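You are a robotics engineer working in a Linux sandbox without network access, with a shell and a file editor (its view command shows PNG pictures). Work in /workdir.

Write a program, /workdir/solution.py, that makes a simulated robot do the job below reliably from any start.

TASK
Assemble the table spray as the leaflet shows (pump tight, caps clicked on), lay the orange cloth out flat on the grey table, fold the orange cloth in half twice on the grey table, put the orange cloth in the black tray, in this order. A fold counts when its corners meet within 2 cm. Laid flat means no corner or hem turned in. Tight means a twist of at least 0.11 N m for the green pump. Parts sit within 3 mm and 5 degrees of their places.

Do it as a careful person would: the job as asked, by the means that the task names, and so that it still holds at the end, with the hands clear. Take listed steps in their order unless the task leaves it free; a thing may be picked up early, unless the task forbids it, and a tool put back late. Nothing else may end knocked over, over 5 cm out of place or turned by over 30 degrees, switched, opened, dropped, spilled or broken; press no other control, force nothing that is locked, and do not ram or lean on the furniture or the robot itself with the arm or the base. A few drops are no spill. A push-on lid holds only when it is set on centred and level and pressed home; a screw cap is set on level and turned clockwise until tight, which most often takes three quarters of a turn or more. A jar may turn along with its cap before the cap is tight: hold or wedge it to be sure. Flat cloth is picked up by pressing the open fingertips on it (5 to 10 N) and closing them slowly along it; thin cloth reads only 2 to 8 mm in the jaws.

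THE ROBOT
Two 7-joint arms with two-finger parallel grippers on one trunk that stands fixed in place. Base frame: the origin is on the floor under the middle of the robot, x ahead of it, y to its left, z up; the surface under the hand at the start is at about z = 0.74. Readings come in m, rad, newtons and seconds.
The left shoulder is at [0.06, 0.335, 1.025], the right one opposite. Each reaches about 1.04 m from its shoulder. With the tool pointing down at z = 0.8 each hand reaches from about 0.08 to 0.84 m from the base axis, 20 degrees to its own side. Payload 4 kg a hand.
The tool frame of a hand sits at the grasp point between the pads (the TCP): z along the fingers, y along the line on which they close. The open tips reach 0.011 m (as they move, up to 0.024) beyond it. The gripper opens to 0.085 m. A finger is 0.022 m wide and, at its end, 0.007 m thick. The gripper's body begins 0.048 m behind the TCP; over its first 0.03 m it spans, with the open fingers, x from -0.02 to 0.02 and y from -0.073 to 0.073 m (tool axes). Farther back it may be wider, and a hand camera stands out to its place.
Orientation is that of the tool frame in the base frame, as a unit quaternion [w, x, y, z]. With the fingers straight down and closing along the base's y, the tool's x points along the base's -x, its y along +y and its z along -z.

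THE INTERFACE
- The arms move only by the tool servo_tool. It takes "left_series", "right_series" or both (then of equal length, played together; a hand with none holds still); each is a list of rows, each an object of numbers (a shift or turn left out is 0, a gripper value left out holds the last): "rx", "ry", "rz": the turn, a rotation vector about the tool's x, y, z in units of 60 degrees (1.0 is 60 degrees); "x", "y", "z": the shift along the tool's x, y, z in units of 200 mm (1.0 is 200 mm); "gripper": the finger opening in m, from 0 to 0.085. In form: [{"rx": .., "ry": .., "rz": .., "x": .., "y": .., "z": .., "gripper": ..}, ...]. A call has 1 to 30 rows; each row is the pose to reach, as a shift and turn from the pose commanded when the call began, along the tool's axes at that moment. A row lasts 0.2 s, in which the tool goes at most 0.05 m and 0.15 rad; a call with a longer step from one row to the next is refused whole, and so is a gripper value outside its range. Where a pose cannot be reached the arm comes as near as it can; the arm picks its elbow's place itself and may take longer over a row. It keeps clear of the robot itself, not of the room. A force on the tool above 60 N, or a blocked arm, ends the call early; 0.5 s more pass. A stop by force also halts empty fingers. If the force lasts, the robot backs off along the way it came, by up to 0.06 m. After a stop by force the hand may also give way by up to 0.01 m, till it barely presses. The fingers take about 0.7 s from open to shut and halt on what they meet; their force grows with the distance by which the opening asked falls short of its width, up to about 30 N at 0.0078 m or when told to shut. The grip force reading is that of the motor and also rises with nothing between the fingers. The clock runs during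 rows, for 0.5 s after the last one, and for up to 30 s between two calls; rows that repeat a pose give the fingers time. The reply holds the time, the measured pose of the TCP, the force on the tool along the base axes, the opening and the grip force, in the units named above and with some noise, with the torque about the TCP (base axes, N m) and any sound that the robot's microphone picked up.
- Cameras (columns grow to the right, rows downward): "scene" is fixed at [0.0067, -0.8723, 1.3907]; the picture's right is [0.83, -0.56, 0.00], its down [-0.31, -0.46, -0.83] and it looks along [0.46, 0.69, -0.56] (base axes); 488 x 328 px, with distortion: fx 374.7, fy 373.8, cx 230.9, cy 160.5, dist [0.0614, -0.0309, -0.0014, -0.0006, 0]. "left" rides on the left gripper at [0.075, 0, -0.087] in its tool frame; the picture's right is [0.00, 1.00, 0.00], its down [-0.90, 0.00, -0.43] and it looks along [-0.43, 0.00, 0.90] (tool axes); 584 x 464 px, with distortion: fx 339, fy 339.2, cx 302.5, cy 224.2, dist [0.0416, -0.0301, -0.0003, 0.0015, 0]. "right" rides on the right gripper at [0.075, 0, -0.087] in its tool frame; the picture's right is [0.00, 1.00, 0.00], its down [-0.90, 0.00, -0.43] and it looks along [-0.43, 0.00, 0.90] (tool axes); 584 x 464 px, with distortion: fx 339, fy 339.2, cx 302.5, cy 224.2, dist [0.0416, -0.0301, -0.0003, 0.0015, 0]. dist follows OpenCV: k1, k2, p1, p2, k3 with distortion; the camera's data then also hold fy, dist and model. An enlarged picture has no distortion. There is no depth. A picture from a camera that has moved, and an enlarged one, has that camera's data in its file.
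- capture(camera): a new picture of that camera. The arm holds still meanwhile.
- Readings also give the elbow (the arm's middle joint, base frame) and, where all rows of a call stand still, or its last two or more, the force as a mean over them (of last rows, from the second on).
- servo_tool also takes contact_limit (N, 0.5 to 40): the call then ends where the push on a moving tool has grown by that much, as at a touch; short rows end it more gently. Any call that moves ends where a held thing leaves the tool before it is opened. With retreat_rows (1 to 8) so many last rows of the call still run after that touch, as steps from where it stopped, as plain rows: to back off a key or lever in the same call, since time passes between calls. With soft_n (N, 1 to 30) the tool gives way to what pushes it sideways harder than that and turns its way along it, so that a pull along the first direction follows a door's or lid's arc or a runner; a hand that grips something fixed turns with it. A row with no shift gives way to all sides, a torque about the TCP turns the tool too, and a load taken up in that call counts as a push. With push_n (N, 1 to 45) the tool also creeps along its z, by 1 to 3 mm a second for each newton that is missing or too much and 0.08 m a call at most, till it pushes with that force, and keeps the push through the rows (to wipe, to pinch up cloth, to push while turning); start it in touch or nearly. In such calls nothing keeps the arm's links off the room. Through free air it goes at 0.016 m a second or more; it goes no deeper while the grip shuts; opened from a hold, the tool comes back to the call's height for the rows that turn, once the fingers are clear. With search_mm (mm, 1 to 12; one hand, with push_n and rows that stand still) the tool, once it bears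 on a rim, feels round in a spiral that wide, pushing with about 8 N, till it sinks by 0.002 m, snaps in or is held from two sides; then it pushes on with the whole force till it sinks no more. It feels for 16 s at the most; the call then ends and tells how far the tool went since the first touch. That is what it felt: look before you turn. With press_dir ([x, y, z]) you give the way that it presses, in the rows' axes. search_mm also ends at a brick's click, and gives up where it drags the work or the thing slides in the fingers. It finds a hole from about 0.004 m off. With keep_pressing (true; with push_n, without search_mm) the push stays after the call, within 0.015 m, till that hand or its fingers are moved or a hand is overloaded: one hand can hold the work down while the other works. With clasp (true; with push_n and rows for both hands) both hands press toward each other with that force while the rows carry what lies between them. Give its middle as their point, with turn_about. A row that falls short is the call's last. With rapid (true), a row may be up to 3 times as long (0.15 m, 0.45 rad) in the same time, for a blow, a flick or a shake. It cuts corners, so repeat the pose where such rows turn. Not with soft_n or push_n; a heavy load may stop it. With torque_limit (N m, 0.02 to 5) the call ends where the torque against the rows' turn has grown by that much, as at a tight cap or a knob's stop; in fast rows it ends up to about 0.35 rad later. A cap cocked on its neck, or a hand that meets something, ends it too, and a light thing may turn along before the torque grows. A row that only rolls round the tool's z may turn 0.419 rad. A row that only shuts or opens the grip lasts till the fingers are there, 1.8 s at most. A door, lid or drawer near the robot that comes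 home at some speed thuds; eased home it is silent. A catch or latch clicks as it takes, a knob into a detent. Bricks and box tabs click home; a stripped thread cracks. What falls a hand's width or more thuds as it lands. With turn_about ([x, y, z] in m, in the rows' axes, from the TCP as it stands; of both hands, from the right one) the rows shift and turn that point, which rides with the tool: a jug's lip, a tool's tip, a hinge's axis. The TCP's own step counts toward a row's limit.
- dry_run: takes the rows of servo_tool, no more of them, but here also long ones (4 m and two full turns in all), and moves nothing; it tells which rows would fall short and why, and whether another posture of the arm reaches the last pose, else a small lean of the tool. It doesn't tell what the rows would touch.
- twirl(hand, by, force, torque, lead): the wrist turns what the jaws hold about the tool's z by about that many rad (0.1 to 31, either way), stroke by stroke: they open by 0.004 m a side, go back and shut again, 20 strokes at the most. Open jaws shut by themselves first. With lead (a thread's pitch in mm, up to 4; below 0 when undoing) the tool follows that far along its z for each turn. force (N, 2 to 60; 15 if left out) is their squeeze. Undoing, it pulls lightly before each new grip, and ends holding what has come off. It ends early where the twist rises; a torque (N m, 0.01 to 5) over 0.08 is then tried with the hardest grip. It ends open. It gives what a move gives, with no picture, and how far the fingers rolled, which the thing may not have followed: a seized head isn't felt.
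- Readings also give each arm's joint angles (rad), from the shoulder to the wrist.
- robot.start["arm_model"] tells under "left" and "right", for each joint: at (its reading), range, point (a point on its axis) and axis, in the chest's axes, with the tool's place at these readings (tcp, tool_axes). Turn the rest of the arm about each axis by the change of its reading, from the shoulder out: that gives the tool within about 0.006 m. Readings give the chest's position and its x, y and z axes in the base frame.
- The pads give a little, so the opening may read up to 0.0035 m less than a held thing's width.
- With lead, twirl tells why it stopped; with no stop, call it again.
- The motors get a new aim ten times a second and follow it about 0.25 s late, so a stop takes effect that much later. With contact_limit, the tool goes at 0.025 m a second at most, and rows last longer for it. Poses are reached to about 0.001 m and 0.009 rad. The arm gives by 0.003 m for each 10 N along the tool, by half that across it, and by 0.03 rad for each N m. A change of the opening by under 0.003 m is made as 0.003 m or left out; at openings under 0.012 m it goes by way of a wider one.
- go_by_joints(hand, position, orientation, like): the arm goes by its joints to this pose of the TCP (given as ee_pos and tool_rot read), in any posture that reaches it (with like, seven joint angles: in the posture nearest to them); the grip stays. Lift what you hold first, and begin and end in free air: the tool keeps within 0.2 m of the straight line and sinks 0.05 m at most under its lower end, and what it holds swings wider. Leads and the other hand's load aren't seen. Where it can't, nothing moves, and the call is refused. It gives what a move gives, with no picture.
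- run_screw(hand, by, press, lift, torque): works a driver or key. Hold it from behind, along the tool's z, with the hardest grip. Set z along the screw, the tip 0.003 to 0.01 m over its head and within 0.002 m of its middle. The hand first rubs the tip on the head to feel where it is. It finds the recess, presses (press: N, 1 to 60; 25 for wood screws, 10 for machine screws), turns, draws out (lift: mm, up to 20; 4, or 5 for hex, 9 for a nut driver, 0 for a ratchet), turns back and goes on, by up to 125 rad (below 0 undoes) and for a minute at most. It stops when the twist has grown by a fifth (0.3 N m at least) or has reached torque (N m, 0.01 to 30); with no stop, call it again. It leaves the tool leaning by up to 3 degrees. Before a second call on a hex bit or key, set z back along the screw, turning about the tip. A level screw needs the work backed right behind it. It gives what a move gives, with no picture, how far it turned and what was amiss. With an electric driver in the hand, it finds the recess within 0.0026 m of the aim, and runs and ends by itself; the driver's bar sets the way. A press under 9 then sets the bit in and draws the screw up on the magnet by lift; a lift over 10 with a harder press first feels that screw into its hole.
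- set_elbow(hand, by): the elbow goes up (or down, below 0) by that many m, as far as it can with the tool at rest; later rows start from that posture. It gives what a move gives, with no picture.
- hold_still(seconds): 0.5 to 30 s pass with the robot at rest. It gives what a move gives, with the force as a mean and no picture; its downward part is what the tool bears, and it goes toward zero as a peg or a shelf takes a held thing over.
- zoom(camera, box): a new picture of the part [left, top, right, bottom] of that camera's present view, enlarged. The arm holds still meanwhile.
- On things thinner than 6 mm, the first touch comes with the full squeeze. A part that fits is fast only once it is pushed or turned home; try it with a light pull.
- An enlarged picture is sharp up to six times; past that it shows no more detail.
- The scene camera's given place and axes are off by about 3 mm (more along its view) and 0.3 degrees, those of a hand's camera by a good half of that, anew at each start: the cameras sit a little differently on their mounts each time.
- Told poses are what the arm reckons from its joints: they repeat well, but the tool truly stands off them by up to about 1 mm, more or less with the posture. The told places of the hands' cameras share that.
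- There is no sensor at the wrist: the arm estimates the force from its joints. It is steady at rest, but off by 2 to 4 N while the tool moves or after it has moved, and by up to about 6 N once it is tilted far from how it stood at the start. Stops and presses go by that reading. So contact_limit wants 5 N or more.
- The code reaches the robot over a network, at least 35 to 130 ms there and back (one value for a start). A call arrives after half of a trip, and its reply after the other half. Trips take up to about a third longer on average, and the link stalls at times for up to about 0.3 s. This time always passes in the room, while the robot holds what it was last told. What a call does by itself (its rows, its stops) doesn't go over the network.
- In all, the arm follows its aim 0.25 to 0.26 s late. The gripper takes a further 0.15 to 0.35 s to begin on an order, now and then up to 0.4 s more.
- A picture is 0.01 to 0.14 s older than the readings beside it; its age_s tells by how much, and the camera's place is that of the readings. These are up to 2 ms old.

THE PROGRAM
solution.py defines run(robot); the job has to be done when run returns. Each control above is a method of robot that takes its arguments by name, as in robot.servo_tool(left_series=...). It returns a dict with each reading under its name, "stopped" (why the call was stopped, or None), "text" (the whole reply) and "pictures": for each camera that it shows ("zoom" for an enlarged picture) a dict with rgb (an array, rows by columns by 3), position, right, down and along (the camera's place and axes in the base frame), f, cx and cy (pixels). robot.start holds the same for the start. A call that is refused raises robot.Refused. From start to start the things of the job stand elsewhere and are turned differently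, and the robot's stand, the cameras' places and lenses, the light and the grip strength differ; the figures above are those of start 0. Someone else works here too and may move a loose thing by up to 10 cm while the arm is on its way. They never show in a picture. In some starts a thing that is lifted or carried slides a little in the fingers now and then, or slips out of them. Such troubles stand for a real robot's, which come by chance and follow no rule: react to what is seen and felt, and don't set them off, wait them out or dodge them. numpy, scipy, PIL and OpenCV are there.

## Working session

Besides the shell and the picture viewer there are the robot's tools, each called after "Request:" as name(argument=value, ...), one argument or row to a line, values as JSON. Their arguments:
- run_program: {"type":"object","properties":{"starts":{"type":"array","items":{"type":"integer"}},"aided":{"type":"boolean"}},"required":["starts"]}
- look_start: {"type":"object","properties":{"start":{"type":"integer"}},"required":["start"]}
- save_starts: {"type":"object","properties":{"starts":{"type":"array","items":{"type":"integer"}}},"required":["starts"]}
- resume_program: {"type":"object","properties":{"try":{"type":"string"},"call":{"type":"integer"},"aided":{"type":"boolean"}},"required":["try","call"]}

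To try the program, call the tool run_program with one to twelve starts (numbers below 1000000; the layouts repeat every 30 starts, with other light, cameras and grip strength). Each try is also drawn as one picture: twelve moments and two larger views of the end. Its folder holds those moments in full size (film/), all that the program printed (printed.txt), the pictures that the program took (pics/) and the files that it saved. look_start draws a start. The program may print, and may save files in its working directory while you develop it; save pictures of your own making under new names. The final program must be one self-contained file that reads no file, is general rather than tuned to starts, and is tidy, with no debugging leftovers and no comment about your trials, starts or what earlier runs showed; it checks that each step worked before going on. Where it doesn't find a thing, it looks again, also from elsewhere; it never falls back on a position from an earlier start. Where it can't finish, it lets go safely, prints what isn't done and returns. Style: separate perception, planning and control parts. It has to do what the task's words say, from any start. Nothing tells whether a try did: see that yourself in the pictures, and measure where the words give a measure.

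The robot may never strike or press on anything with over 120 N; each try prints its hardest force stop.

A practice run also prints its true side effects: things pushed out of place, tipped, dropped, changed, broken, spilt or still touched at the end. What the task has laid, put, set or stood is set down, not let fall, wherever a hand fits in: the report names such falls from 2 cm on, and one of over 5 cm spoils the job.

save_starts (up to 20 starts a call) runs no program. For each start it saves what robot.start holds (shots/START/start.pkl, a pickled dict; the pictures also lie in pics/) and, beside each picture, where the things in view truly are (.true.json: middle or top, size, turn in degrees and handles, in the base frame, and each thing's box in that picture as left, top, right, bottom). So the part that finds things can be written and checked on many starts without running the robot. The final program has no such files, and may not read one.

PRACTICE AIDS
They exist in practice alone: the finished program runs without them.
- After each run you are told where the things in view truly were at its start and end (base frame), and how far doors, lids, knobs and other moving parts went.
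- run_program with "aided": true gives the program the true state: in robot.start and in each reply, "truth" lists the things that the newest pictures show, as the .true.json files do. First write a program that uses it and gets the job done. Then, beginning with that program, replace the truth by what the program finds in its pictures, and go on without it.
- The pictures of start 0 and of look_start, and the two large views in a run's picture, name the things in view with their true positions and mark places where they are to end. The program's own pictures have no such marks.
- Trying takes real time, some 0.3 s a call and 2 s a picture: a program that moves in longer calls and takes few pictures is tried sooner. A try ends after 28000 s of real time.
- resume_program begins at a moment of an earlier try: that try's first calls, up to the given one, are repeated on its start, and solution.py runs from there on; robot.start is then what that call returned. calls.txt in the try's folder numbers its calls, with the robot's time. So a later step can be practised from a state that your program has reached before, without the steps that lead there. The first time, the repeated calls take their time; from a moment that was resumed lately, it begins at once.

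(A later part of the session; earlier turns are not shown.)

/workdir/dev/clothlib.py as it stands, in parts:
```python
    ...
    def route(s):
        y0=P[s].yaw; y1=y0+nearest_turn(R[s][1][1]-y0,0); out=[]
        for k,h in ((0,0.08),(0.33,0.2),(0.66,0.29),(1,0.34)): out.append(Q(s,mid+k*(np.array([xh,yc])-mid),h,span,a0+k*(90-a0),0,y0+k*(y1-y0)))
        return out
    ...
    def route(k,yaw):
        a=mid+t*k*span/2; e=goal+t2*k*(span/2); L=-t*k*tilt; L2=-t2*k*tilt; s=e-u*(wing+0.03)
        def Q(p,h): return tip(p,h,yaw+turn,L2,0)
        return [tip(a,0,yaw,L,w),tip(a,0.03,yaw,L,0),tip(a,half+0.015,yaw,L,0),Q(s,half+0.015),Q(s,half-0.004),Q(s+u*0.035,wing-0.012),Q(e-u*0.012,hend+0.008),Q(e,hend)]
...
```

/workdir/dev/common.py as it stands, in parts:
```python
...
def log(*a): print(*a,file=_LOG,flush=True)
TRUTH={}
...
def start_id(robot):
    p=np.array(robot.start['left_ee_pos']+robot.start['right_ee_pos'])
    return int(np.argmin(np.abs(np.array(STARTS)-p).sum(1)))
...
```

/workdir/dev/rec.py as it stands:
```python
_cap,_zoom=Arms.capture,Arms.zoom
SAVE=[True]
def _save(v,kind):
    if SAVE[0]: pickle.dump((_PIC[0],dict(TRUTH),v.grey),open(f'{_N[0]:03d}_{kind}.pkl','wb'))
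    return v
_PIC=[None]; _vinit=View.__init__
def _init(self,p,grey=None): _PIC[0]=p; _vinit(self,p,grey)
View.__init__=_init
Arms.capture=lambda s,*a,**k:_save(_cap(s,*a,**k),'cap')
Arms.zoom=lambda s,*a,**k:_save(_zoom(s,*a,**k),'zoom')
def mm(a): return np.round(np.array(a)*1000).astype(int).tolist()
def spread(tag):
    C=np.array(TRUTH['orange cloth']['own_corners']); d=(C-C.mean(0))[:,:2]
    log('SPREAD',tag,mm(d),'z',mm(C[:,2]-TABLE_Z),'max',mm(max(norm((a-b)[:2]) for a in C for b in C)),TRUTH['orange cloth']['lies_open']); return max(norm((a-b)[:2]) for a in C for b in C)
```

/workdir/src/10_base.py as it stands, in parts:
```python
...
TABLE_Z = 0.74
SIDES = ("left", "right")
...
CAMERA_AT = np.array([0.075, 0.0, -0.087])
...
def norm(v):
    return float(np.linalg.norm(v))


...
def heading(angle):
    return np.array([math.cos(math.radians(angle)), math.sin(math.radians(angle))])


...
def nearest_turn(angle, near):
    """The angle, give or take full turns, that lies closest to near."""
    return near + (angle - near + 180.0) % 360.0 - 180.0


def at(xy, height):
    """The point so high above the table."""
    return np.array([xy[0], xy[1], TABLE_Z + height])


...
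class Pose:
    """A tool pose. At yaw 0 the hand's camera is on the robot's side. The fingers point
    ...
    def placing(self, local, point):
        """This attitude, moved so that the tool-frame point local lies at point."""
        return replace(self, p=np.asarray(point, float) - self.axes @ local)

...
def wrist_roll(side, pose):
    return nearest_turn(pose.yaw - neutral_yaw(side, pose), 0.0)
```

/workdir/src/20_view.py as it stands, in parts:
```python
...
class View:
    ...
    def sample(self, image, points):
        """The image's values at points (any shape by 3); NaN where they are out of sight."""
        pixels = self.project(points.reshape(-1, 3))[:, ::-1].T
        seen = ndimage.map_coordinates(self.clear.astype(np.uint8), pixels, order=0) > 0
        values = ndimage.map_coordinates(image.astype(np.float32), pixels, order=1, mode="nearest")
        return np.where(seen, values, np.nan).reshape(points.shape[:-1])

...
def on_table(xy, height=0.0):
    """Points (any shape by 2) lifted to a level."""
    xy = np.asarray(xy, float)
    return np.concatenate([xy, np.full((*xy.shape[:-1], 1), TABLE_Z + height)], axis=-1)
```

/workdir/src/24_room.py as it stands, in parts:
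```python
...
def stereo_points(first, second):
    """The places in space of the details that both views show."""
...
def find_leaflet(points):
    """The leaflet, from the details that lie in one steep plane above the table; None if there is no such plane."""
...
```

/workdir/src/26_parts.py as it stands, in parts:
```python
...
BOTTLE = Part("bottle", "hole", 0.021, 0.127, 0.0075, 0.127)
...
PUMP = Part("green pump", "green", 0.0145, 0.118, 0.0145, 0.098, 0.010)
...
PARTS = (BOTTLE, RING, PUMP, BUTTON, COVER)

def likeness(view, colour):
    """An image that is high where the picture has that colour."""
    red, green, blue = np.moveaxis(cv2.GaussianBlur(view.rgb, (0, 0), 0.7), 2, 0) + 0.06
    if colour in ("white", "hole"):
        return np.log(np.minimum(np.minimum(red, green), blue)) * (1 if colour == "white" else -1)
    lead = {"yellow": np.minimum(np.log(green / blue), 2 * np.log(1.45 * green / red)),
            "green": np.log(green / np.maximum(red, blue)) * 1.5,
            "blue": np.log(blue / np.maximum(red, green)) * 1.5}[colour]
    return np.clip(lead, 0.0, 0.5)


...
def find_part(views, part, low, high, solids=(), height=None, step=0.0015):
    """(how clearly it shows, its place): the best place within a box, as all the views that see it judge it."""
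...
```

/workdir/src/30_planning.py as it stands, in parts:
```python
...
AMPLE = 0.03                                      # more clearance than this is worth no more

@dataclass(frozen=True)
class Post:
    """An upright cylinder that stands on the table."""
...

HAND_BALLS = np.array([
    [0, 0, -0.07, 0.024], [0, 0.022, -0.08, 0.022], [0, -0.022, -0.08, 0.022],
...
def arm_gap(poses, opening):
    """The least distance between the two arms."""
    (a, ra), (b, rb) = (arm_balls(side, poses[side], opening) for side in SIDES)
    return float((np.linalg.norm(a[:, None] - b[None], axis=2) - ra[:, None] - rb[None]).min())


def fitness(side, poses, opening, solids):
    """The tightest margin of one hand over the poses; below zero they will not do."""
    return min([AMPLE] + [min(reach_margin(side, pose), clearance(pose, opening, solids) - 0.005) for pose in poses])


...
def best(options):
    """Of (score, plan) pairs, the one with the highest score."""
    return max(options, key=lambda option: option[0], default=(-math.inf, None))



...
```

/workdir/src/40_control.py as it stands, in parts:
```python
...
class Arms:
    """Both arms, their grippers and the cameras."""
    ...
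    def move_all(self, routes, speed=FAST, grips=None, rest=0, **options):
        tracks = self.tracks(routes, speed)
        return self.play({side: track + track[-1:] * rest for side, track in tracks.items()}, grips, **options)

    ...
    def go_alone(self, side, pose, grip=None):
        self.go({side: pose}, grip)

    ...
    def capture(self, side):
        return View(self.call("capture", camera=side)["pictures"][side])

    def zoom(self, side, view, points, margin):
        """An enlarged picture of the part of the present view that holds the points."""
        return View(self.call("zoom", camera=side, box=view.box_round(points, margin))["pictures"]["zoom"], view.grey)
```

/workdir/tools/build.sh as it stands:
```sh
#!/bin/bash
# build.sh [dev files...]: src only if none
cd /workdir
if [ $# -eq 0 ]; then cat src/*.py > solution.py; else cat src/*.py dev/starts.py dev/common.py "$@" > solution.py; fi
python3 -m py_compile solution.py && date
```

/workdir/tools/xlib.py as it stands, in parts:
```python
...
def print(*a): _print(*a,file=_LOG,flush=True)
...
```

```bash
cd /workdir && cat >> src/26_parts.py <<'E'

def centre_mark(view, part, xy, height):
    """The middle of the part's mark near xy, from a circle of its size fitted to its edge; None if there is none."""
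    pixel = (view.origin[2] - TABLE_Z - height) / view.matrix[0, 0]
    image = cv2.GaussianBlur(likeness(view, part.colour, most=1.0), (0, 0), 0.0003 / pixel)
    spokes = np.array([heading(angle) for angle in range(0, 360, 5)])
    for span in (0.003, 0.0015, 0.0012):
        radii = part.mark_radius + np.arange(-span, span, 0.0001)
        values = view.sample(image, on_table(xy + spokes[:, None] * radii[:, None], height))
        falls = np.nan_to_num(values[:, :-4] - values[:, 4:])
        edge = xy + spokes * radii[np.argmax(falls, axis=1) + 2, None]
        clear = falls.max(axis=1) > 0.02
        if clear.mean() < 0.6:
            return None
        fit = least_squares(lambda circle: np.linalg.norm(edge[clear] - circle[:2], axis=1) - circle[2],
                            [*xy, part.mark_radius], loss="cauchy", f_scale=0.0002, x_scale=0.001)
        xy = fit.x[:2]
    round_share = np.count_nonzero(np.abs(fit.fun) < 0.0005) / len(spokes)
    centre_mark.last = (fit.x[2], round_share)
    return xy if round_share > 0.6 and abs(fit.x[2] - part.mark_radius) < 0.0012 else None

E
sed -i 's/^def likeness(view, colour):/def likeness(view, colour, most=0.5):/; s/return np.clip(lead, 0.0, 0.5)/return np.clip(lead, 0.0, most)/' src/26_parts.py
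cat > src/28_survey.py <<'E'

@dataclass
class Room:
    """Where things were last seen."""
    edge: float
    leaflet: Block
    tray: Block
    stand: np.ndarray
    cloth: np.ndarray
    places: dict                                  # of the bottle and of the parts that are still loose
    bottle_height: float = BOTTLE.height

    def solids(self, without=()):
        """What the hands have to keep off."""
        heights = {part: part.stands + part.height for part in PARTS} | {BOTTLE: self.bottle_height}
        posts = [Post(xy, part.radius, heights[part]) for part, xy in self.places.items() if part not in without]
        return [self.leaflet, self.tray, *posts] + ([] if PUMP in without else [Post(self.stand, 0.041, 0.092)])

E
cat > src/34_plan_spray.py <<'E'

# ======================================================================================
# Planning: the spray
# ======================================================================================

SIGHT_RANGE = 0.25                                # from the camera down to a mark that is measured
HOLD_HEIGHT, HOLD_BEYOND = 0.058, 0.01            # the holding hand's TCP over the table; the bottle's axis ahead of it
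YAWS = np.arange(0.0, 360.0, 15.0)


def sight_pose(xy, height, yaw):
    return Pose(np.zeros(3), yaw).placing(CAMERA_AT, at(xy, height + SIGHT_RANGE))


def beside(other, poses, opening):
    """The left hand's margin to the right one, which stands still at other."""
    if other is None:
        return AMPLE
    return min([AMPLE] + [arm_gap({"left": pose, "right": other}, opening) for pose in poses])


def plan_yaw(route, opening, solids, other=None, near=None):
    """(margin, yaw) for the left hand, where route gives its poses for a yaw."""
    def rate(yaw):
        poses = route(yaw)
        margin = min(fitness("left", poses, opening, solids), beside(other, poses, opening))
        turn = wrist_roll("left", poses[0]) if near is None else nearest_turn(yaw - near, 0.0)
        return min(margin, 0.02) - 2e-5 * abs(turn), (margin, float(yaw))

    return best(rate(yaw) for yaw in YAWS)[1]

E
cat > dev/surv1.py <<'E'
NM=dict(zip(PARTS,("white mister bottle","yellow neck ring","green pump","spray button","blue cover")))
def run(robot):
    arms=Arms(robot); log('START',start_id(robot)); V={}
    for k,y in enumerate((0.12,0.24)):
        arms.move_all({s:[Pose(np.array([0.42,y*g,1.08]),0.,np.array([30.,0]))] for s,g in zip(SIDES,(1,-1))})
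        for s in SIDES: V[f'far{k}{s}']=arms.capture(s)
    for k,(x,y) in enumerate(((0.58,0.36),(0.40,0.38),(0.48,0.16))):
        arms.move_all({s:[Pose(np.zeros(3),180.,np.array([20.,0])).placing(CAMERA_AT,at([x,y*g],0.44))] for s,g in zip(SIDES,(1,-1))})
        for s in SIDES: V[f'top{k}{s}']=arms.capture(s)
    L=find_leaflet(np.vstack([stereo_points(V['far0'+s],V['far1'+s]) for s in SIDES]))
    pl={}
    for p in PARTS:
        sc,xy=find_part([V[f'top{k}left'] for k in range(3)],p,(0.25,-0.05),(0.78,0.55),[L]); pl[p]=xy
        log(p.name,sc,xy,mm(xy-TRUTH[NM[p]]['centre'][:2]) if NM[p] in TRUTH else None)
    for p in PARTS:
        h=p.stands+p.mark_height
        if p is BOTTLE: 
            m,y=plan_yaw(lambda y:[sight_pose(pl[p],h,y),sight_pose(pl[p],h,y+180)],0.085,[L]); ys=[y,y+180]
        else:
            m,y=plan_yaw(lambda y:[sight_pose(pl[p],h,y)],0.085,[L]); ys=[y]
        for y in ys:
            arms.go_alone('left',sight_pose(pl[p],h,y)); v=arms.capture('left')
            z=arms.zoom('left',v,on_table([pl[p]],h),50)
            centre_mark.last=None; c=centre_mark(z,p,pl[p],h)
            log('SIGHT',p.name,y,m,None if c is None else np.round((c-TRUTH[NM[p]]['centre'][:2])*1000,1),centre_mark.last)
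    pickle.dump(dict(TRUTH),open('truth.pk','wb'))
E
tools/build.sh dev/rec.py dev/surv1.py
```

```text
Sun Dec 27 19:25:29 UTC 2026
```

Request:
run_program(
  starts=[30,31,32,33,34,35,36,37,38,39,40,41],
  aided=true,
)

```text
start 30: the program crashed; ended at 0 s after 0 calls; force stops 0; side effects: none; picture: runs/016_start30/film.png
truly, at the start (base frame, m): white mister bottle middle [0.606, 0.162, 0.803], turned 129.0 degrees; yellow neck ring middle [0.31, 0.251, 0.744], turned -175.0 degrees; green pump middle [0.382, 0.122, 0.809], turned -86.0 degrees; spray button middle [0.574, 0.002, 0.748], turned -100.0 degrees; blue cover middle [0.37, 0.218, 0.756], turned -163.0 degrees; orange cloth middle [0.363, -0.079, 0.756], its own corners [[0.446, -0.025, 0.745], [0.416, -0.119, 0.743], [0.431, -0.186, 0.744], [0.214, -0.052, 0.76]], 33% lying open; grey table top [0.53, -0.11, 0.74], turned -90.0 degrees; cloth tray top [0.374, -0.45, 0.744], turned -102.0 degrees; pump stand middle [0.382, 0.122, 0.786], turned -86.0 degrees
truly, at the end (base frame, m): white mister bottle middle [0.606, 0.162, 0.803], turned 129.0 degrees; yellow neck ring middle [0.31, 0.251, 0.744], turned -175.0 degrees; green pump middle [0.382, 0.122, 0.809], turned -86.0 degrees; spray button middle [0.574, 0.002, 0.748], turned -100.0 degrees; blue cover middle [0.37, 0.218, 0.756], turned -163.0 degrees; orange cloth middle [0.363, -0.079, 0.756], its own corners [[0.446, -0.025, 0.745], [0.416, -0.119, 0.743], [0.431, -0.186, 0.744], [0.214, -0.052, 0.76]], 33% lying open; grey table top [0.53, -0.11, 0.74], turned -90.0 degrees; cloth tray top [0.374, -0.45, 0.744], turned -102.0 degrees; pump stand middle [0.382, 0.122, 0.786], turned -86.0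 degrees
Traceback (most recent call last):
  File "solution.py", line 496, in <module>
    class Room:
  File "solution.py", line 499, in Room
    leaflet: Block
             ^^^^^
NameError: name 'Block' is not defined

start 31: the program crashed; ended at 0 s after 0 calls; force stops 0; side effects: none; picture: runs/016_start31/film.png
truly, at the start (base frame, m): white mister bottle middle [0.492, 0.312, 0.803], turned 27.0 degrees; yellow neck ring middle [0.496, 0.222, 0.744], turned -32.0 degrees; green pump middle [0.676, 0.231, 0.809], turned -87.0 degrees; spray button middle [0.618, 0.135, 0.748], turned 144.0 degrees; blue cover middle [0.412, 0.104, 0.756], turned 83.0 degrees; orange cloth middle [0.561, -0.037, 0.756], its own corners [[0.639, 0.032, 0.751], [0.617, -0.061, 0.741], [0.66, -0.093, 0.758], [0.408, -0.033, 0.754]], 33% lying open; grey table top [0.63, -0.01, 0.74], turned -90.0 degrees; cloth tray top [0.555, -0.313, 0.744], turned -68.0 degrees; pump stand middle [0.676, 0.231, 0.786], turned -87.0 degrees; black tray middle [0.555, -0.313, 0.755], turned -68.0 degrees
truly, at the end (base frame, m): white mister bottle middle [0.492, 0.312, 0.803], turned 27.0 degrees; yellow neck ring middle [0.496, 0.222, 0.744], turned -32.0 degrees; green pump middle [0.676, 0.231, 0.809], turned -87.0 degrees; spray button middle [0.618, 0.135, 0.748], turned 144.0 degrees; blue cover middle [0.412, 0.104, 0.756], turned 83.0 degrees; orange cloth middle [0.561, -0.037, 0.756], its own corners [[0.639, 0.032, 0.751], [0.617, -0.061, 0.741], [0.66, -0.093, 0.758], [0.408, -0.033, 0.754]], 33% lying open; grey table top [0.63, -0.01, 0.74], turned -90.0 degrees; cloth tray top [0.555, -0.313, 0.744], turned -68.0 degrees; pump stand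 middle [0.676, 0.231, 0.786], turned -87.0 degrees; black tray middle [0.555, -0.313, 0.755], turned -68.0 degrees
Traceback (most recent call last):
  File "solution.py", line 496, in <module>
    class Room:
  File "solution.py", line 499, in Room
    leaflet: Block
             ^^^^^
NameError: name 'Block' is not defined

start 32: the program crashed; ended at 0 s after 0 calls; force stops 0; side effects: none; picture: runs/016_start32/film.png
truly, at the start (base frame, m): white mister bottle middle [0.548, 0.137, 0.803], turned 159.0 degrees; yellow neck ring middle [0.536, 0.333, 0.744], turned -175.0 degrees; green pump middle [0.47, 0.229, 0.809], turned -73.0 degrees; spray button middle [0.363, 0.277, 0.748], turned 31.0 degrees; blue cover middle [0.33, 0.325, 0.756], turned -176.0 degrees; orange cloth middle [0.437, -0.051, 0.756], its own corners [[0.527, -0.01, 0.745], [0.484, -0.1, 0.743], [0.485, -0.17, 0.741], [0.278, -0.02, 0.741]], 32% lying open; grey table top [0.58, -0.01, 0.74], turned -90.0 degrees; cloth tray top [0.466, -0.356, 0.744], turned -109.0 degrees; pump stand middle [0.47, 0.229, 0.786], turned -73.0 degrees; leaflet middle [0.772, 0.13, 0.873], turned -99.0 degrees; black tray middle [0.466, -0.356, 0.755], turned -109.0 degrees
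truly, at the end (base frame, m): white mister bottle middle [0.548, 0.137, 0.803], turned 159.0 degrees; yellow neck ring middle [0.536, 0.333, 0.744], turned -175.0 degrees; green pump middle [0.47, 0.229, 0.809], turned -73.0 degrees; spray button middle [0.363, 0.277, 0.748], turned 31.0 degrees; blue cover middle [0.33, 0.325, 0.756], turned -176.0 degrees; orange cloth middle [0.437, -0.051, 0.756], its own corners [[0.527, -0.01, 0.745], [0.484, -0.1, 0.743], [0.485, -0.17, 0.741], [0.278, -0.02, 0.741]], 32% lying open; grey table top [0.58, -0.01, 0.74], turned -90.0 degrees; cloth tray top [0.466, -0.356, 0.744], turned -109.0 degrees; pump stand middle [0.47, 0.229, 0.786], turned -73.0 degrees; leaflet middle [0.772, 0.13, 0.873], turned -99.0 degrees; black tray middle [0.466, -0.356, 0.755], turned -109.0 degrees
Traceback (most recent call last):
  File "solution.py", line 496, in <module>
    class Room:
  File "solution.py", line 499, in Room
    leaflet: Block
             ^^^^^
NameError: name 'Block' is not defined

start 33: the program crashed; ended at 0 s after 0 calls; force stops 0; side effects: none; picture: runs/016_start33/film.png
truly, at the start (base frame, m): white mister bottle middle [0.368, 0.284, 0.803], turned -67.0 degrees; yellow neck ring middle [0.313, 0.147, 0.744], turned 90.0 degrees; green pump middle [0.508, 0.279, 0.809], turned -93.0 degrees; spray button middle [0.467, 0.029, 0.748], turned 136.0 degrees; blue cover middle [0.441, 0.196, 0.756], turned -66.0 degrees; orange cloth middle [0.429, -0.046, 0.755], its own corners [[0.487, 0.044, 0.745], [0.511, -0.065, 0.741], [0.526, -0.143, 0.744], [0.269, -0.046, 0.746]], 39% lying open; grey table top [0.53, -0.06, 0.74], turned -90.0 degrees; cloth tray top [0.359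, -0.364, 0.744], turned -127.0 degrees; pump stand middle [0.508, 0.279, 0.786], turned -93.0 degrees; leaflet middle [0.744, -0.027, 0.873], turned -92.0 degrees
truly, at the end (base frame, m): white mister bottle middle [0.368, 0.284, 0.803], turned -67.0 degrees; yellow neck ring middle [0.313, 0.147, 0.744], turned 90.0 degrees; green pump middle [0.508, 0.279, 0.809], turned -93.0 degrees; spray button middle [0.467, 0.029, 0.748], turned 136.0 degrees; blue cover middle [0.441, 0.196, 0.756], turned -66.0 degrees; orange cloth middle [0.429, -0.046, 0.755], its own corners [[0.487, 0.044, 0.745], [0.511, -0.065, 0.741], [0.526, -0.143, 0.744], [0.269, -0.046, 0.746]], 39% lying open; grey table top [0.53, -0.06, 0.74], turned -90.0 degrees; cloth tray top [0.359, -0.364, 0.744], turned -127.0 degrees; pump stand middle [0.508, 0.279, 0.786], turned -93.0 degrees; leaflet middle [0.744, -0.027, 0.873], turned -92.0 degrees
Traceback (most recent call last):
  File "solution.py", line 496, in <module>
    class Room:
  File "solution.py", line 499, in Room
    leaflet: Block
             ^^^^^
NameError: name 'Block' is not defined

start 34: the program crashed; ended at 0 s after 0 calls; force stops 0; side effects: none; picture: runs/016_start34/film.png
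truly, at the start (base frame, m): white mister bottle middle [0.509, 0.048, 0.803], turned 71.0 degrees; yellow neck ring middle [0.338, 0.059, 0.744], turned 95.0 degrees; green pump middle [0.689, 0.087, 0.809], turned -125.0 degrees; spray button middle [0.453, 0.113, 0.748], turned -53.0 degrees; blue cover middle [0.415, 0.203, 0.756], turned -94.0 degrees; orange cloth middle [0.531, -0.119, 0.757], its own corners [[0.604, -0.045, 0.753], [0.592, -0.146, 0.741], [0.639, -0.2, 0.742], [0.374, -0.166, 0.741]], 34% lying open; grey table top [0.63, -0.11, 0.74], turned -90.0 degrees; cloth tray top [0.487, -0.404, 0.744], turned -106.0 degrees; black tray middle [0.487, -0.404, 0.755], turned -106.0 degrees; pump stand middle [0.689, 0.087, 0.786], turned -125.0 degrees
truly, at the end (base frame, m): white mister bottle middle [0.509, 0.048, 0.803], turned 71.0 degrees; yellow neck ring middle [0.338, 0.059, 0.744], turned 95.0 degrees; green pump middle [0.689, 0.087, 0.809], turned -125.0 degrees; spray button middle [0.453, 0.113, 0.748], turned -53.0 degrees; blue cover middle [0.415, 0.203, 0.756], turned -94.0 degrees; orange cloth middle [0.531, -0.119, 0.757], its own corners [[0.604, -0.045, 0.753], [0.592, -0.146, 0.741], [0.639, -0.2, 0.742], [0.374, -0.166, 0.741]], 34% lying open; grey table top [0.63, -0.11, 0.74], turned -90.0 degrees; cloth tray top [0.487, -0.404, 0.744], turned -106.0 degrees; black tray middle [0.487, -0.404, 0.755], turned -106.0 degrees; pump stand middle [0.689, 0.087, 0.786], turned -125.0 degrees
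Traceback (most recent call last):
  File "solution.py", line 496, in <module>
    class Room:
  File "solution.py", line 499, in Room
    leaflet: Block
             ^^^^^
NameError: name 'Block' is not defined

start 35: the program crashed; ended at 0 s after 0 calls; force stops 0; side effects: none; picture: runs/016_start35/film.png
truly, at the start (base frame, m): white mister bottle middle [0.33, 0.276, 0.803], turned -165.0 degrees; yellow neck ring middle [0.538, 0.285, 0.744], turned 64.0 degrees; green pump middle [0.486, 0.423, 0.809], turned -70.0 degrees; spray button middle [0.424, 0.252, 0.748], turned -69.0 degrees; blue cover middle [0.471, 0.302, 0.756], turned -108.0 degrees; orange cloth middle [0.363, 0.054, 0.757], its own corners [[0.456, 0.095, 0.748], [0.426, 0.005, 0.743], [0.413, -0.06, 0.743], [0.216, 0.091, 0.753]], 29% lying open; grey table top [0.53, 0.09, 0.74], turned -90.0 degrees; cloth tray top [0.442, -0.28, 0.744], turned -110.0 degrees; pump stand middle [0.486, 0.423, 0.786], turned -70.0 degrees; leaflet middle [0.711, 0.129, 0.873], turned -96.0 degrees
truly, at the end (base frame, m): white mister bottle middle [0.33, 0.276, 0.803], turned -165.0 degrees; yellow neck ring middle [0.538, 0.285, 0.744], turned 64.0 degrees; green pump middle [0.486, 0.423, 0.809], turned -70.0 degrees; spray button middle [0.424, 0.252, 0.748], turned -69.0 degrees; blue cover middle [0.471, 0.302, 0.756], turned -108.0 degrees; orange cloth middle [0.363, 0.054, 0.757], its own corners [[0.456, 0.095, 0.748], [0.426, 0.005, 0.743], [0.413, -0.06, 0.743], [0.216, 0.091, 0.753]], 29% lying open; grey table top [0.53, 0.09, 0.74], turned -90.0 degrees; cloth tray top [0.442, -0.28, 0.744], turned -110.0 degrees; pump stand middle [0.486, 0.423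, 0.786], turned -70.0 degrees; leaflet middle [0.711, 0.129, 0.873], turned -96.0 degrees
Traceback (most recent call last):
  File "solution.py", line 496, in <module>
    class Room:
  File "solution.py", line 499, in Room
    leaflet: Block
             ^^^^^
NameError: name 'Block' is not defined

start 36: the program crashed; ended at 0 s after 0 calls; force stops 0; side effects: none; picture: runs/016_start36/film.png
truly, at the start (base frame, m): white mister bottle middle [0.586, 0.31, 0.803], turned -48.0 degrees; yellow neck ring middle [0.293, 0.21, 0.744], turned 6.0 degrees; green pump middle [0.377, 0.262, 0.809], turned -62.0 degrees; spray button middle [0.503, 0.217, 0.748], turned -129.0 degrees; blue cover middle [0.362, 0.364, 0.756], turned 56.0 degrees; orange cloth middle [0.41, 0.094, 0.759], its own corners [[0.485, 0.142, 0.746], [0.447, 0.043, 0.741], [0.499, 0.047, 0.741], [0.333, 0.065, 0.785]], 24% lying open; grey table top [0.53, 0.04, 0.74], turned -90.0 degrees; cloth tray top [0.376, -0.266, 0.744], turned -106.0 degrees; pump stand middle [0.377, 0.262, 0.786], turned -62.0 degrees; black tray middle [0.376, -0.266, 0.755], turned -106.0 degrees; leaflet middle [0.747, 0.134, 0.873], turned -94.0 degrees
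truly, at the end (base frame, m): white mister bottle middle [0.586, 0.31, 0.803], turned -48.0 degrees; yellow neck ring middle [0.293, 0.21, 0.744], turned 6.0 degrees; green pump middle [0.377, 0.262, 0.809], turned -62.0 degrees; spray button middle [0.503, 0.217, 0.748], turned -129.0 degrees; blue cover middle [0.362, 0.364, 0.756], turned 56.0 degrees; orange cloth middle [0.41, 0.094, 0.759], its own corners [[0.485, 0.142, 0.746], [0.447, 0.043, 0.741], [0.499, 0.047, 0.741], [0.333, 0.065, 0.785]], 24% lying open; grey table top [0.53, 0.04, 0.74], turned -90.0 degrees; cloth tray top [0.376, -0.266, 0.744], turned -106.0 degrees; pump stand middle [0.377, 0.262, 0.786], turned -62.0 degrees; black tray middle [0.376, -0.266, 0.755], turned -106.0 degrees; leaflet middle [0.747, 0.134, 0.873], turned -94.0 degrees
Traceback (most recent call last):
  File "solution.py", line 496, in <module>
    class Room:
  File "solution.py", line 499, in Room
    leaflet: Block
             ^^^^^
NameError: name 'Block' is not defined

start 37: the program crashed; ended at 0 s after 0 calls; force stops 0; side effects: none; picture: runs/016_start37/film.png
truly, at the start (base frame, m): white mister bottle middle [0.444, 0.197, 0.803], turned 16.0 degrees; yellow neck ring middle [0.485, 0.47, 0.744], turned 68.0 degrees; green pump middle [0.585, 0.415, 0.809], turned -91.0 degrees; spray button middle [0.543, 0.313, 0.748], turned 119.0 degrees; blue cover middle [0.345, 0.45, 0.756], turned -150.0 degrees; orange cloth middle [0.458, 0.057, 0.755], its own corners [[0.57, 0.086, 0.75], [0.507, -0.013, 0.741], [0.461, 0.007, 0.784], [0.329, 0.145, 0.752]], 38% lying open; grey table top [0.58, 0.09, 0.74], turned -90.0 degrees; cloth tray top [0.413, -0.227,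 0.744], turned -103.0 degrees; pump stand middle [0.585, 0.415, 0.786], turned -91.0 degrees; black tray middle [0.413, -0.227, 0.755], turned -103.0 degrees
truly, at the end (base frame, m): white mister bottle middle [0.444, 0.197, 0.803], turned 16.0 degrees; yellow neck ring middle [0.485, 0.47, 0.744], turned 68.0 degrees; green pump middle [0.585, 0.415, 0.809], turned -91.0 degrees; spray button middle [0.543, 0.313, 0.748], turned 119.0 degrees; blue cover middle [0.345, 0.45, 0.756], turned -150.0 degrees; orange cloth middle [0.458, 0.057, 0.755], its own corners [[0.57, 0.086, 0.75], [0.507, -0.013, 0.741], [0.461, 0.007, 0.784], [0.329, 0.145, 0.752]], 38% lying open; grey table top [0.58, 0.09, 0.74], turned -90.0 degrees; cloth tray top [0.413, -0.227, 0.744], turned -103.0 degrees; pump stand middle [0.585, 0.415, 0.786], turned -91.0 degrees; black tray middle [0.413, -0.227, 0.755], turned -103.0 degrees
Traceback (most recent call last):
  File "solution.py", line 496, in <module>
    class Room:
  File "solution.py", line 499, in Room
    leaflet: Block
             ^^^^^
NameError: name 'Block' is not defined

start 38: the program crashed; ended at 0 s after 0 calls; force stops 0; side effects: none; picture: runs/016_start38/film.png
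truly, at the start (base frame, m): white mister bottle middle [0.552, 0.055, 0.803], turned -23.0 degrees; yellow neck ring middle [0.624, 0.118, 0.744], turned -15.0 degrees; green pump middle [0.659, 0.189, 0.809], turned -98.0 degrees; spray button middle [0.486, 0.246, 0.748], turned -52.0 degrees; blue cover middle [0.487, 0.067, 0.756], turned -76.0 degrees; orange cloth middle [0.57, -0.155, 0.755], its own corners [[0.662, -0.119, 0.745], [0.618, -0.2, 0.741], [0.62, -0.255, 0.744], [0.417, -0.116, 0.746]], 37% lying open; grey table top [0.68, -0.11, 0.74], turned -90.0 degrees; cloth tray top [0.613, -0.479, 0.744], turned -104.0 degrees
truly, at the end (base frame, m): white mister bottle middle [0.552, 0.055, 0.803], turned -23.0 degrees; yellow neck ring middle [0.624, 0.118, 0.744], turned -15.0 degrees; green pump middle [0.659, 0.189, 0.809], turned -98.0 degrees; spray button middle [0.486, 0.246, 0.748], turned -52.0 degrees; blue cover middle [0.487, 0.067, 0.756], turned -76.0 degrees; orange cloth middle [0.57, -0.155, 0.755], its own corners [[0.662, -0.119, 0.745], [0.618, -0.2, 0.741], [0.62, -0.255, 0.744], [0.417, -0.116, 0.746]], 37% lying open; grey table top [0.68, -0.11, 0.74], turned -90.0 degrees; cloth tray top [0.613, -0.479, 0.744], turned -104.0 degrees
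Traceback (most recent call last):
  File "solution.py", line 496, in <module>
    class Room:
  File "solution.py", line 499, in Room
    leaflet: Block
             ^^^^^
NameError: name 'Block' is not defined

start 39: the program crashed; ended at 0 s after 0 calls; force stops 0; side effects: none; picture: runs/016_start39/film.png
truly, at the start (base frame, m): white mister bottle middle [0.428, 0.433, 0.803], turned -87.0 degrees; yellow neck ring middle [0.509, 0.262, 0.744], turned -78.0 degrees; green pump middle [0.345, 0.331, 0.809], turned -62.0 degrees; spray button middle [0.393, 0.499, 0.748], turned -83.0 degrees; blue cover middle [0.293, 0.24, 0.756], turned 45.0 degrees; orange cloth middle [0.374, 0.047, 0.755], its own corners [[0.462, 0.117, 0.746], [0.421, 0.019, 0.741], [0.447, -0.006, 0.775], [0.223, 0.048, 0.747]], 36% lying open; grey table top [0.53, 0.09, 0.74], turned -90.0 degrees; cloth tray top [0.44, -0.273, 0.744], turned -126.0 degrees; pump stand middle [0.345, 0.331, 0.786], turned -62.0 degrees; leaflet middle [0.661, 0.278, 0.873], turned -93.0 degrees; black tray middle [0.44, -0.273, 0.755], turned -126.0 degrees
truly, at the end (base frame, m): white mister bottle middle [0.428, 0.433, 0.803], turned -87.0 degrees; yellow neck ring middle [0.509, 0.262, 0.744], turned -78.0 degrees; green pump middle [0.345, 0.331, 0.809], turned -62.0 degrees; spray button middle [0.393, 0.499, 0.748], turned -83.0 degrees; blue cover middle [0.293, 0.24, 0.756], turned 45.0 degrees; orange cloth middle [0.374, 0.047, 0.755], its own corners [[0.462, 0.117, 0.746], [0.421, 0.019, 0.741], [0.447, -0.006, 0.775], [0.223, 0.048, 0.747]], 36% lying open; grey table top [0.53, 0.09, 0.74], turned -90.0 degrees; cloth tray top [0.44, -0.273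, 0.744], turned -126.0 degrees; pump stand middle [0.345, 0.331, 0.786], turned -62.0 degrees; leaflet middle [0.661, 0.278, 0.873], turned -93.0 degrees; black tray middle [0.44, -0.273, 0.755], turned -126.0 degrees
Traceback (most recent call last):
  File "solution.py", line 496, in <module>
    class Room:
  File "solution.py", line 499, in Room
    leaflet: Block
             ^^^^^
NameError: name 'Block' is not defined

start 40: the program crashed; ended at 0 s after 0 calls; force stops 0; side effects: none; picture: runs/016_start40/film.png
truly, at the start (base frame, m): white mister bottle middle [0.308, 0.217, 0.803], turned 14.0 degrees; yellow neck ring middle [0.463, 0.138, 0.744], turned -99.0 degrees; green pump middle [0.494, 0.286, 0.809], turned -88.0 degrees; spray button middle [0.478, 0.05, 0.748], turned 63.0 degrees; blue cover middle [0.569, 0.031, 0.756], turned 135.0 degrees; orange cloth middle [0.452, -0.092, 0.76], its own corners [[0.551, -0.053, 0.746], [0.497, -0.144, 0.741], [0.511, -0.142, 0.741], [0.324, -0.016, 0.753]], 27% lying open; grey table top [0.58, -0.06, 0.74], turned -90.0 degrees; cloth tray top [0.548, -0.379, 0.744], turned -125.0 degrees; pump stand middle [0.494, 0.286, 0.786], turned -88.0 degrees; leaflet middle [0.791, 0.078, 0.873], turned -87.0 degrees
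truly, at the end (base frame, m): white mister bottle middle [0.308, 0.217, 0.803], turned 14.0 degrees; yellow neck ring middle [0.463, 0.138, 0.744], turned -99.0 degrees; green pump middle [0.494, 0.286, 0.809], turned -88.0 degrees; spray button middle [0.478, 0.05, 0.748], turned 63.0 degrees; blue cover middle [0.569, 0.031, 0.756], turned 135.0 degrees; orange cloth middle [0.452, -0.092, 0.76], its own corners [[0.551, -0.053, 0.746], [0.497, -0.144, 0.741], [0.511, -0.142, 0.741], [0.324, -0.016, 0.753]], 27% lying open; grey table top [0.58, -0.06, 0.74], turned -90.0 degrees; cloth tray top [0.548, -0.379, 0.744], turned -125.0 degrees; pump stand middle [0.494, 0.286, 0.786], turned -88.0 degrees; leaflet middle [0.791, 0.078, 0.873], turned -87.0 degrees
Traceback (most recent call last):
  File "solution.py", line 496, in <module>
    class Room:
  File "solution.py", line 499, in Room
    leaflet: Block
             ^^^^^
NameError: name 'Block' is not defined

start 41: the program crashed; ended at 0 s after 0 calls; force stops 0; side effects: none; picture: runs/016_start41/film.png
truly, at the start (base frame, m): white mister bottle middle [0.303, 0.207, 0.803], turned -87.0 degrees; yellow neck ring middle [0.419, 0.309, 0.744], turned -49.0 degrees; green pump middle [0.552, 0.384, 0.809], turned -113.0 degrees; spray button middle [0.348, 0.444, 0.748], turned -79.0 degrees; blue cover middle [0.568, 0.217, 0.756], turned -85.0 degrees; orange cloth middle [0.485, 0.09, 0.758], its own corners [[0.57, 0.137, 0.753], [0.539, 0.05, 0.741], [0.567, 0.036, 0.747], [0.334, 0.104, 0.757]], 31% lying open; grey table top [0.58, 0.09, 0.74], turned -90.0 degrees; cloth tray top [0.388, -0.236, 0.744], turned -78.0 degrees; pump stand middle [0.552,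 0.384, 0.786], turned -113.0 degrees; black tray middle [0.388, -0.236, 0.755], turned -78.0 degrees
truly, at the end (base frame, m): white mister bottle middle [0.303, 0.207, 0.803], turned -87.0 degrees; yellow neck ring middle [0.419, 0.309, 0.744], turned -49.0 degrees; green pump middle [0.552, 0.384, 0.809], turned -113.0 degrees; spray button middle [0.348, 0.444, 0.748], turned -79.0 degrees; blue cover middle [0.568, 0.217, 0.756], turned -85.0 degrees; orange cloth middle [0.485, 0.09, 0.758], its own corners [[0.57, 0.137, 0.753], [0.539, 0.05, 0.741], [0.567, 0.036, 0.747], [0.334, 0.104, 0.757]], 31% lying open; grey table top [0.58, 0.09, 0.74], turned -90.0 degrees; cloth tray top [0.388, -0.236, 0.744], turned -78.0 degrees; pump stand middle [0.552, 0.384, 0.786], turned -113.0 degrees; black tray middle [0.388, -0.236, 0.755], turned -78.0 degrees
Traceback (most recent call last):
  File "solution.py", line 496, in <module>
    class Room:
  File "solution.py", line 499, in Room
    leaflet: Block
             ^^^^^
NameError: name 'Block' is not defined
```

```bash
cd /workdir && python3 - <<'E'
s=open('src/30_planning.py').read()
i=s.index('@dataclass(frozen=True)\nclass Post'); j=s.index('HAND_BALLS = ')
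open('src/12_solids.py','w').write(s[i:j])
open('src/30_planning.py','w').write(s[:i].rstrip('\n')+'\n\n'+s[j:])
E
cat > tools/check.py <<'E'
import dis,builtins,os,sys,tempfile,types
src=open('/workdir/solution.py').read(); os.chdir(tempfile.mkdtemp())
code=compile(src,'solution.py','exec'); m=types.ModuleType('sol'); sys.modules['sol']=m; G=m.__dict__; exec(code,G)
attrs=set(); used=set()
def walk(c):
    for i in dis.get_instructions(c):
        if i.opname=='LOAD_GLOBAL' and i.argval not in G and not hasattr(builtins,i.argval): print('UNDEFINED',i.argval,'in',c.co_name)
    for k in c.co_consts:
        if hasattr(k,'co_code'): walk(k)
walk(code); assert 'run' in G
E
sed -i 's/python3 -m py_compile solution.py/python3 tools\/check.py/' tools/build.sh; tools/build.sh dev/rec.py dev/surv1.py
```

```text
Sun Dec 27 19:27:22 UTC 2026
```

Request:
run_program(
  starts=[38],
  aided=true,
)

```text
start 38: the program ran to its end; ended at 39 s after 34 calls; force stops 0; side effects: none; picture: runs/017_start38/film.png
truly, at the start (base frame, m): white mister bottle middle [0.552, 0.055, 0.803], turned -23.0 degrees; yellow neck ring middle [0.624, 0.118, 0.744], turned -15.0 degrees; green pump middle [0.659, 0.189, 0.809], turned -98.0 degrees; spray button middle [0.486, 0.246, 0.748], turned -52.0 degrees; blue cover middle [0.487, 0.067, 0.756], turned -76.0 degrees; orange cloth middle [0.57, -0.155, 0.755], its own corners [[0.662, -0.119, 0.745], [0.618, -0.2, 0.741], [0.62, -0.255, 0.744], [0.417, -0.116, 0.746]], 37% lying open; grey table top [0.68, -0.11, 0.74], turned -90.0 degrees; cloth tray top [0.613, -0.479, 0.744], turned -104.0 degrees
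truly, at the end (base frame, m): white mister bottle middle [0.552, 0.055, 0.803], turned -23.0 degrees; yellow neck ring middle [0.624, 0.118, 0.744], turned -15.0 degrees; green pump middle [0.659, 0.189, 0.809], turned -98.0 degrees; spray button middle [0.486, 0.246, 0.748], turned -52.0 degrees; blue cover middle [0.487, 0.067, 0.756], turned -76.0 degrees; orange cloth middle [0.57, -0.155, 0.755], its own corners [[0.662, -0.119, 0.745], [0.618, -0.2, 0.741], [0.62, -0.255, 0.744], [0.417, -0.116, 0.746]], 37% lying open; grey table top [0.68, -0.11, 0.74], turned -90.0 degrees; cloth tray top [0.613, -0.479, 0.744], turned -104.0 degrees; pump stand middle [0.659, 0.189, 0.786], turned -98.0 degrees; black tray middle [0.613, -0.479, 0.755], turned -104.0 degrees
```

```bash
cd /workdir; cut -c1-200 runs/017_start38/log.txt | grep -v '^  \[' ; grep -c . runs/017_start38/log.txt
```

```text
START 10
bottle 0.3172739814309513 [0.5515 0.055 ] [0, 0]
yellow ring 0.2761131525039673 [0.6235 0.118 ] [0, 0]
green pump 0.25382958790835214 [0.6595 0.1855] [1, -3]
spray button 0.37600530160439977 [0.4855 0.2455] [0, 0]
blue cover 0.25146834990557504 [0.487 0.067] [0, 0]
SIGHT bottle 195.0 0.028462325750533313 [-0.2  0.7] (np.float64(0.0072242913859792805), np.float64(1.0))
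SIGHT bottle 375.0 0.028462325750533313 [-1.2  0.1] (np.float64(0.007272816407631675), np.float64(0.7777777777777778))
SIGHT yellow ring 165.0 0.03 [-0.2 -0.2] (np.float64(0.016353310755627973), np.float64(1.0))
SIGHT green pump 165.0 0.03 [ 0.3 -0.3] (np.float64(0.014786462456576168), np.float64(1.0))
SIGHT spray button 165.0 0.03 [ 0.6 -0.5] (np.float64(0.00809999999936672), np.float64(1.0))
SIGHT blue cover 150.0 0.03 [ 0.1 -0.4] (np.float64(0.014693023310924307), np.float64(1.0))
24
```

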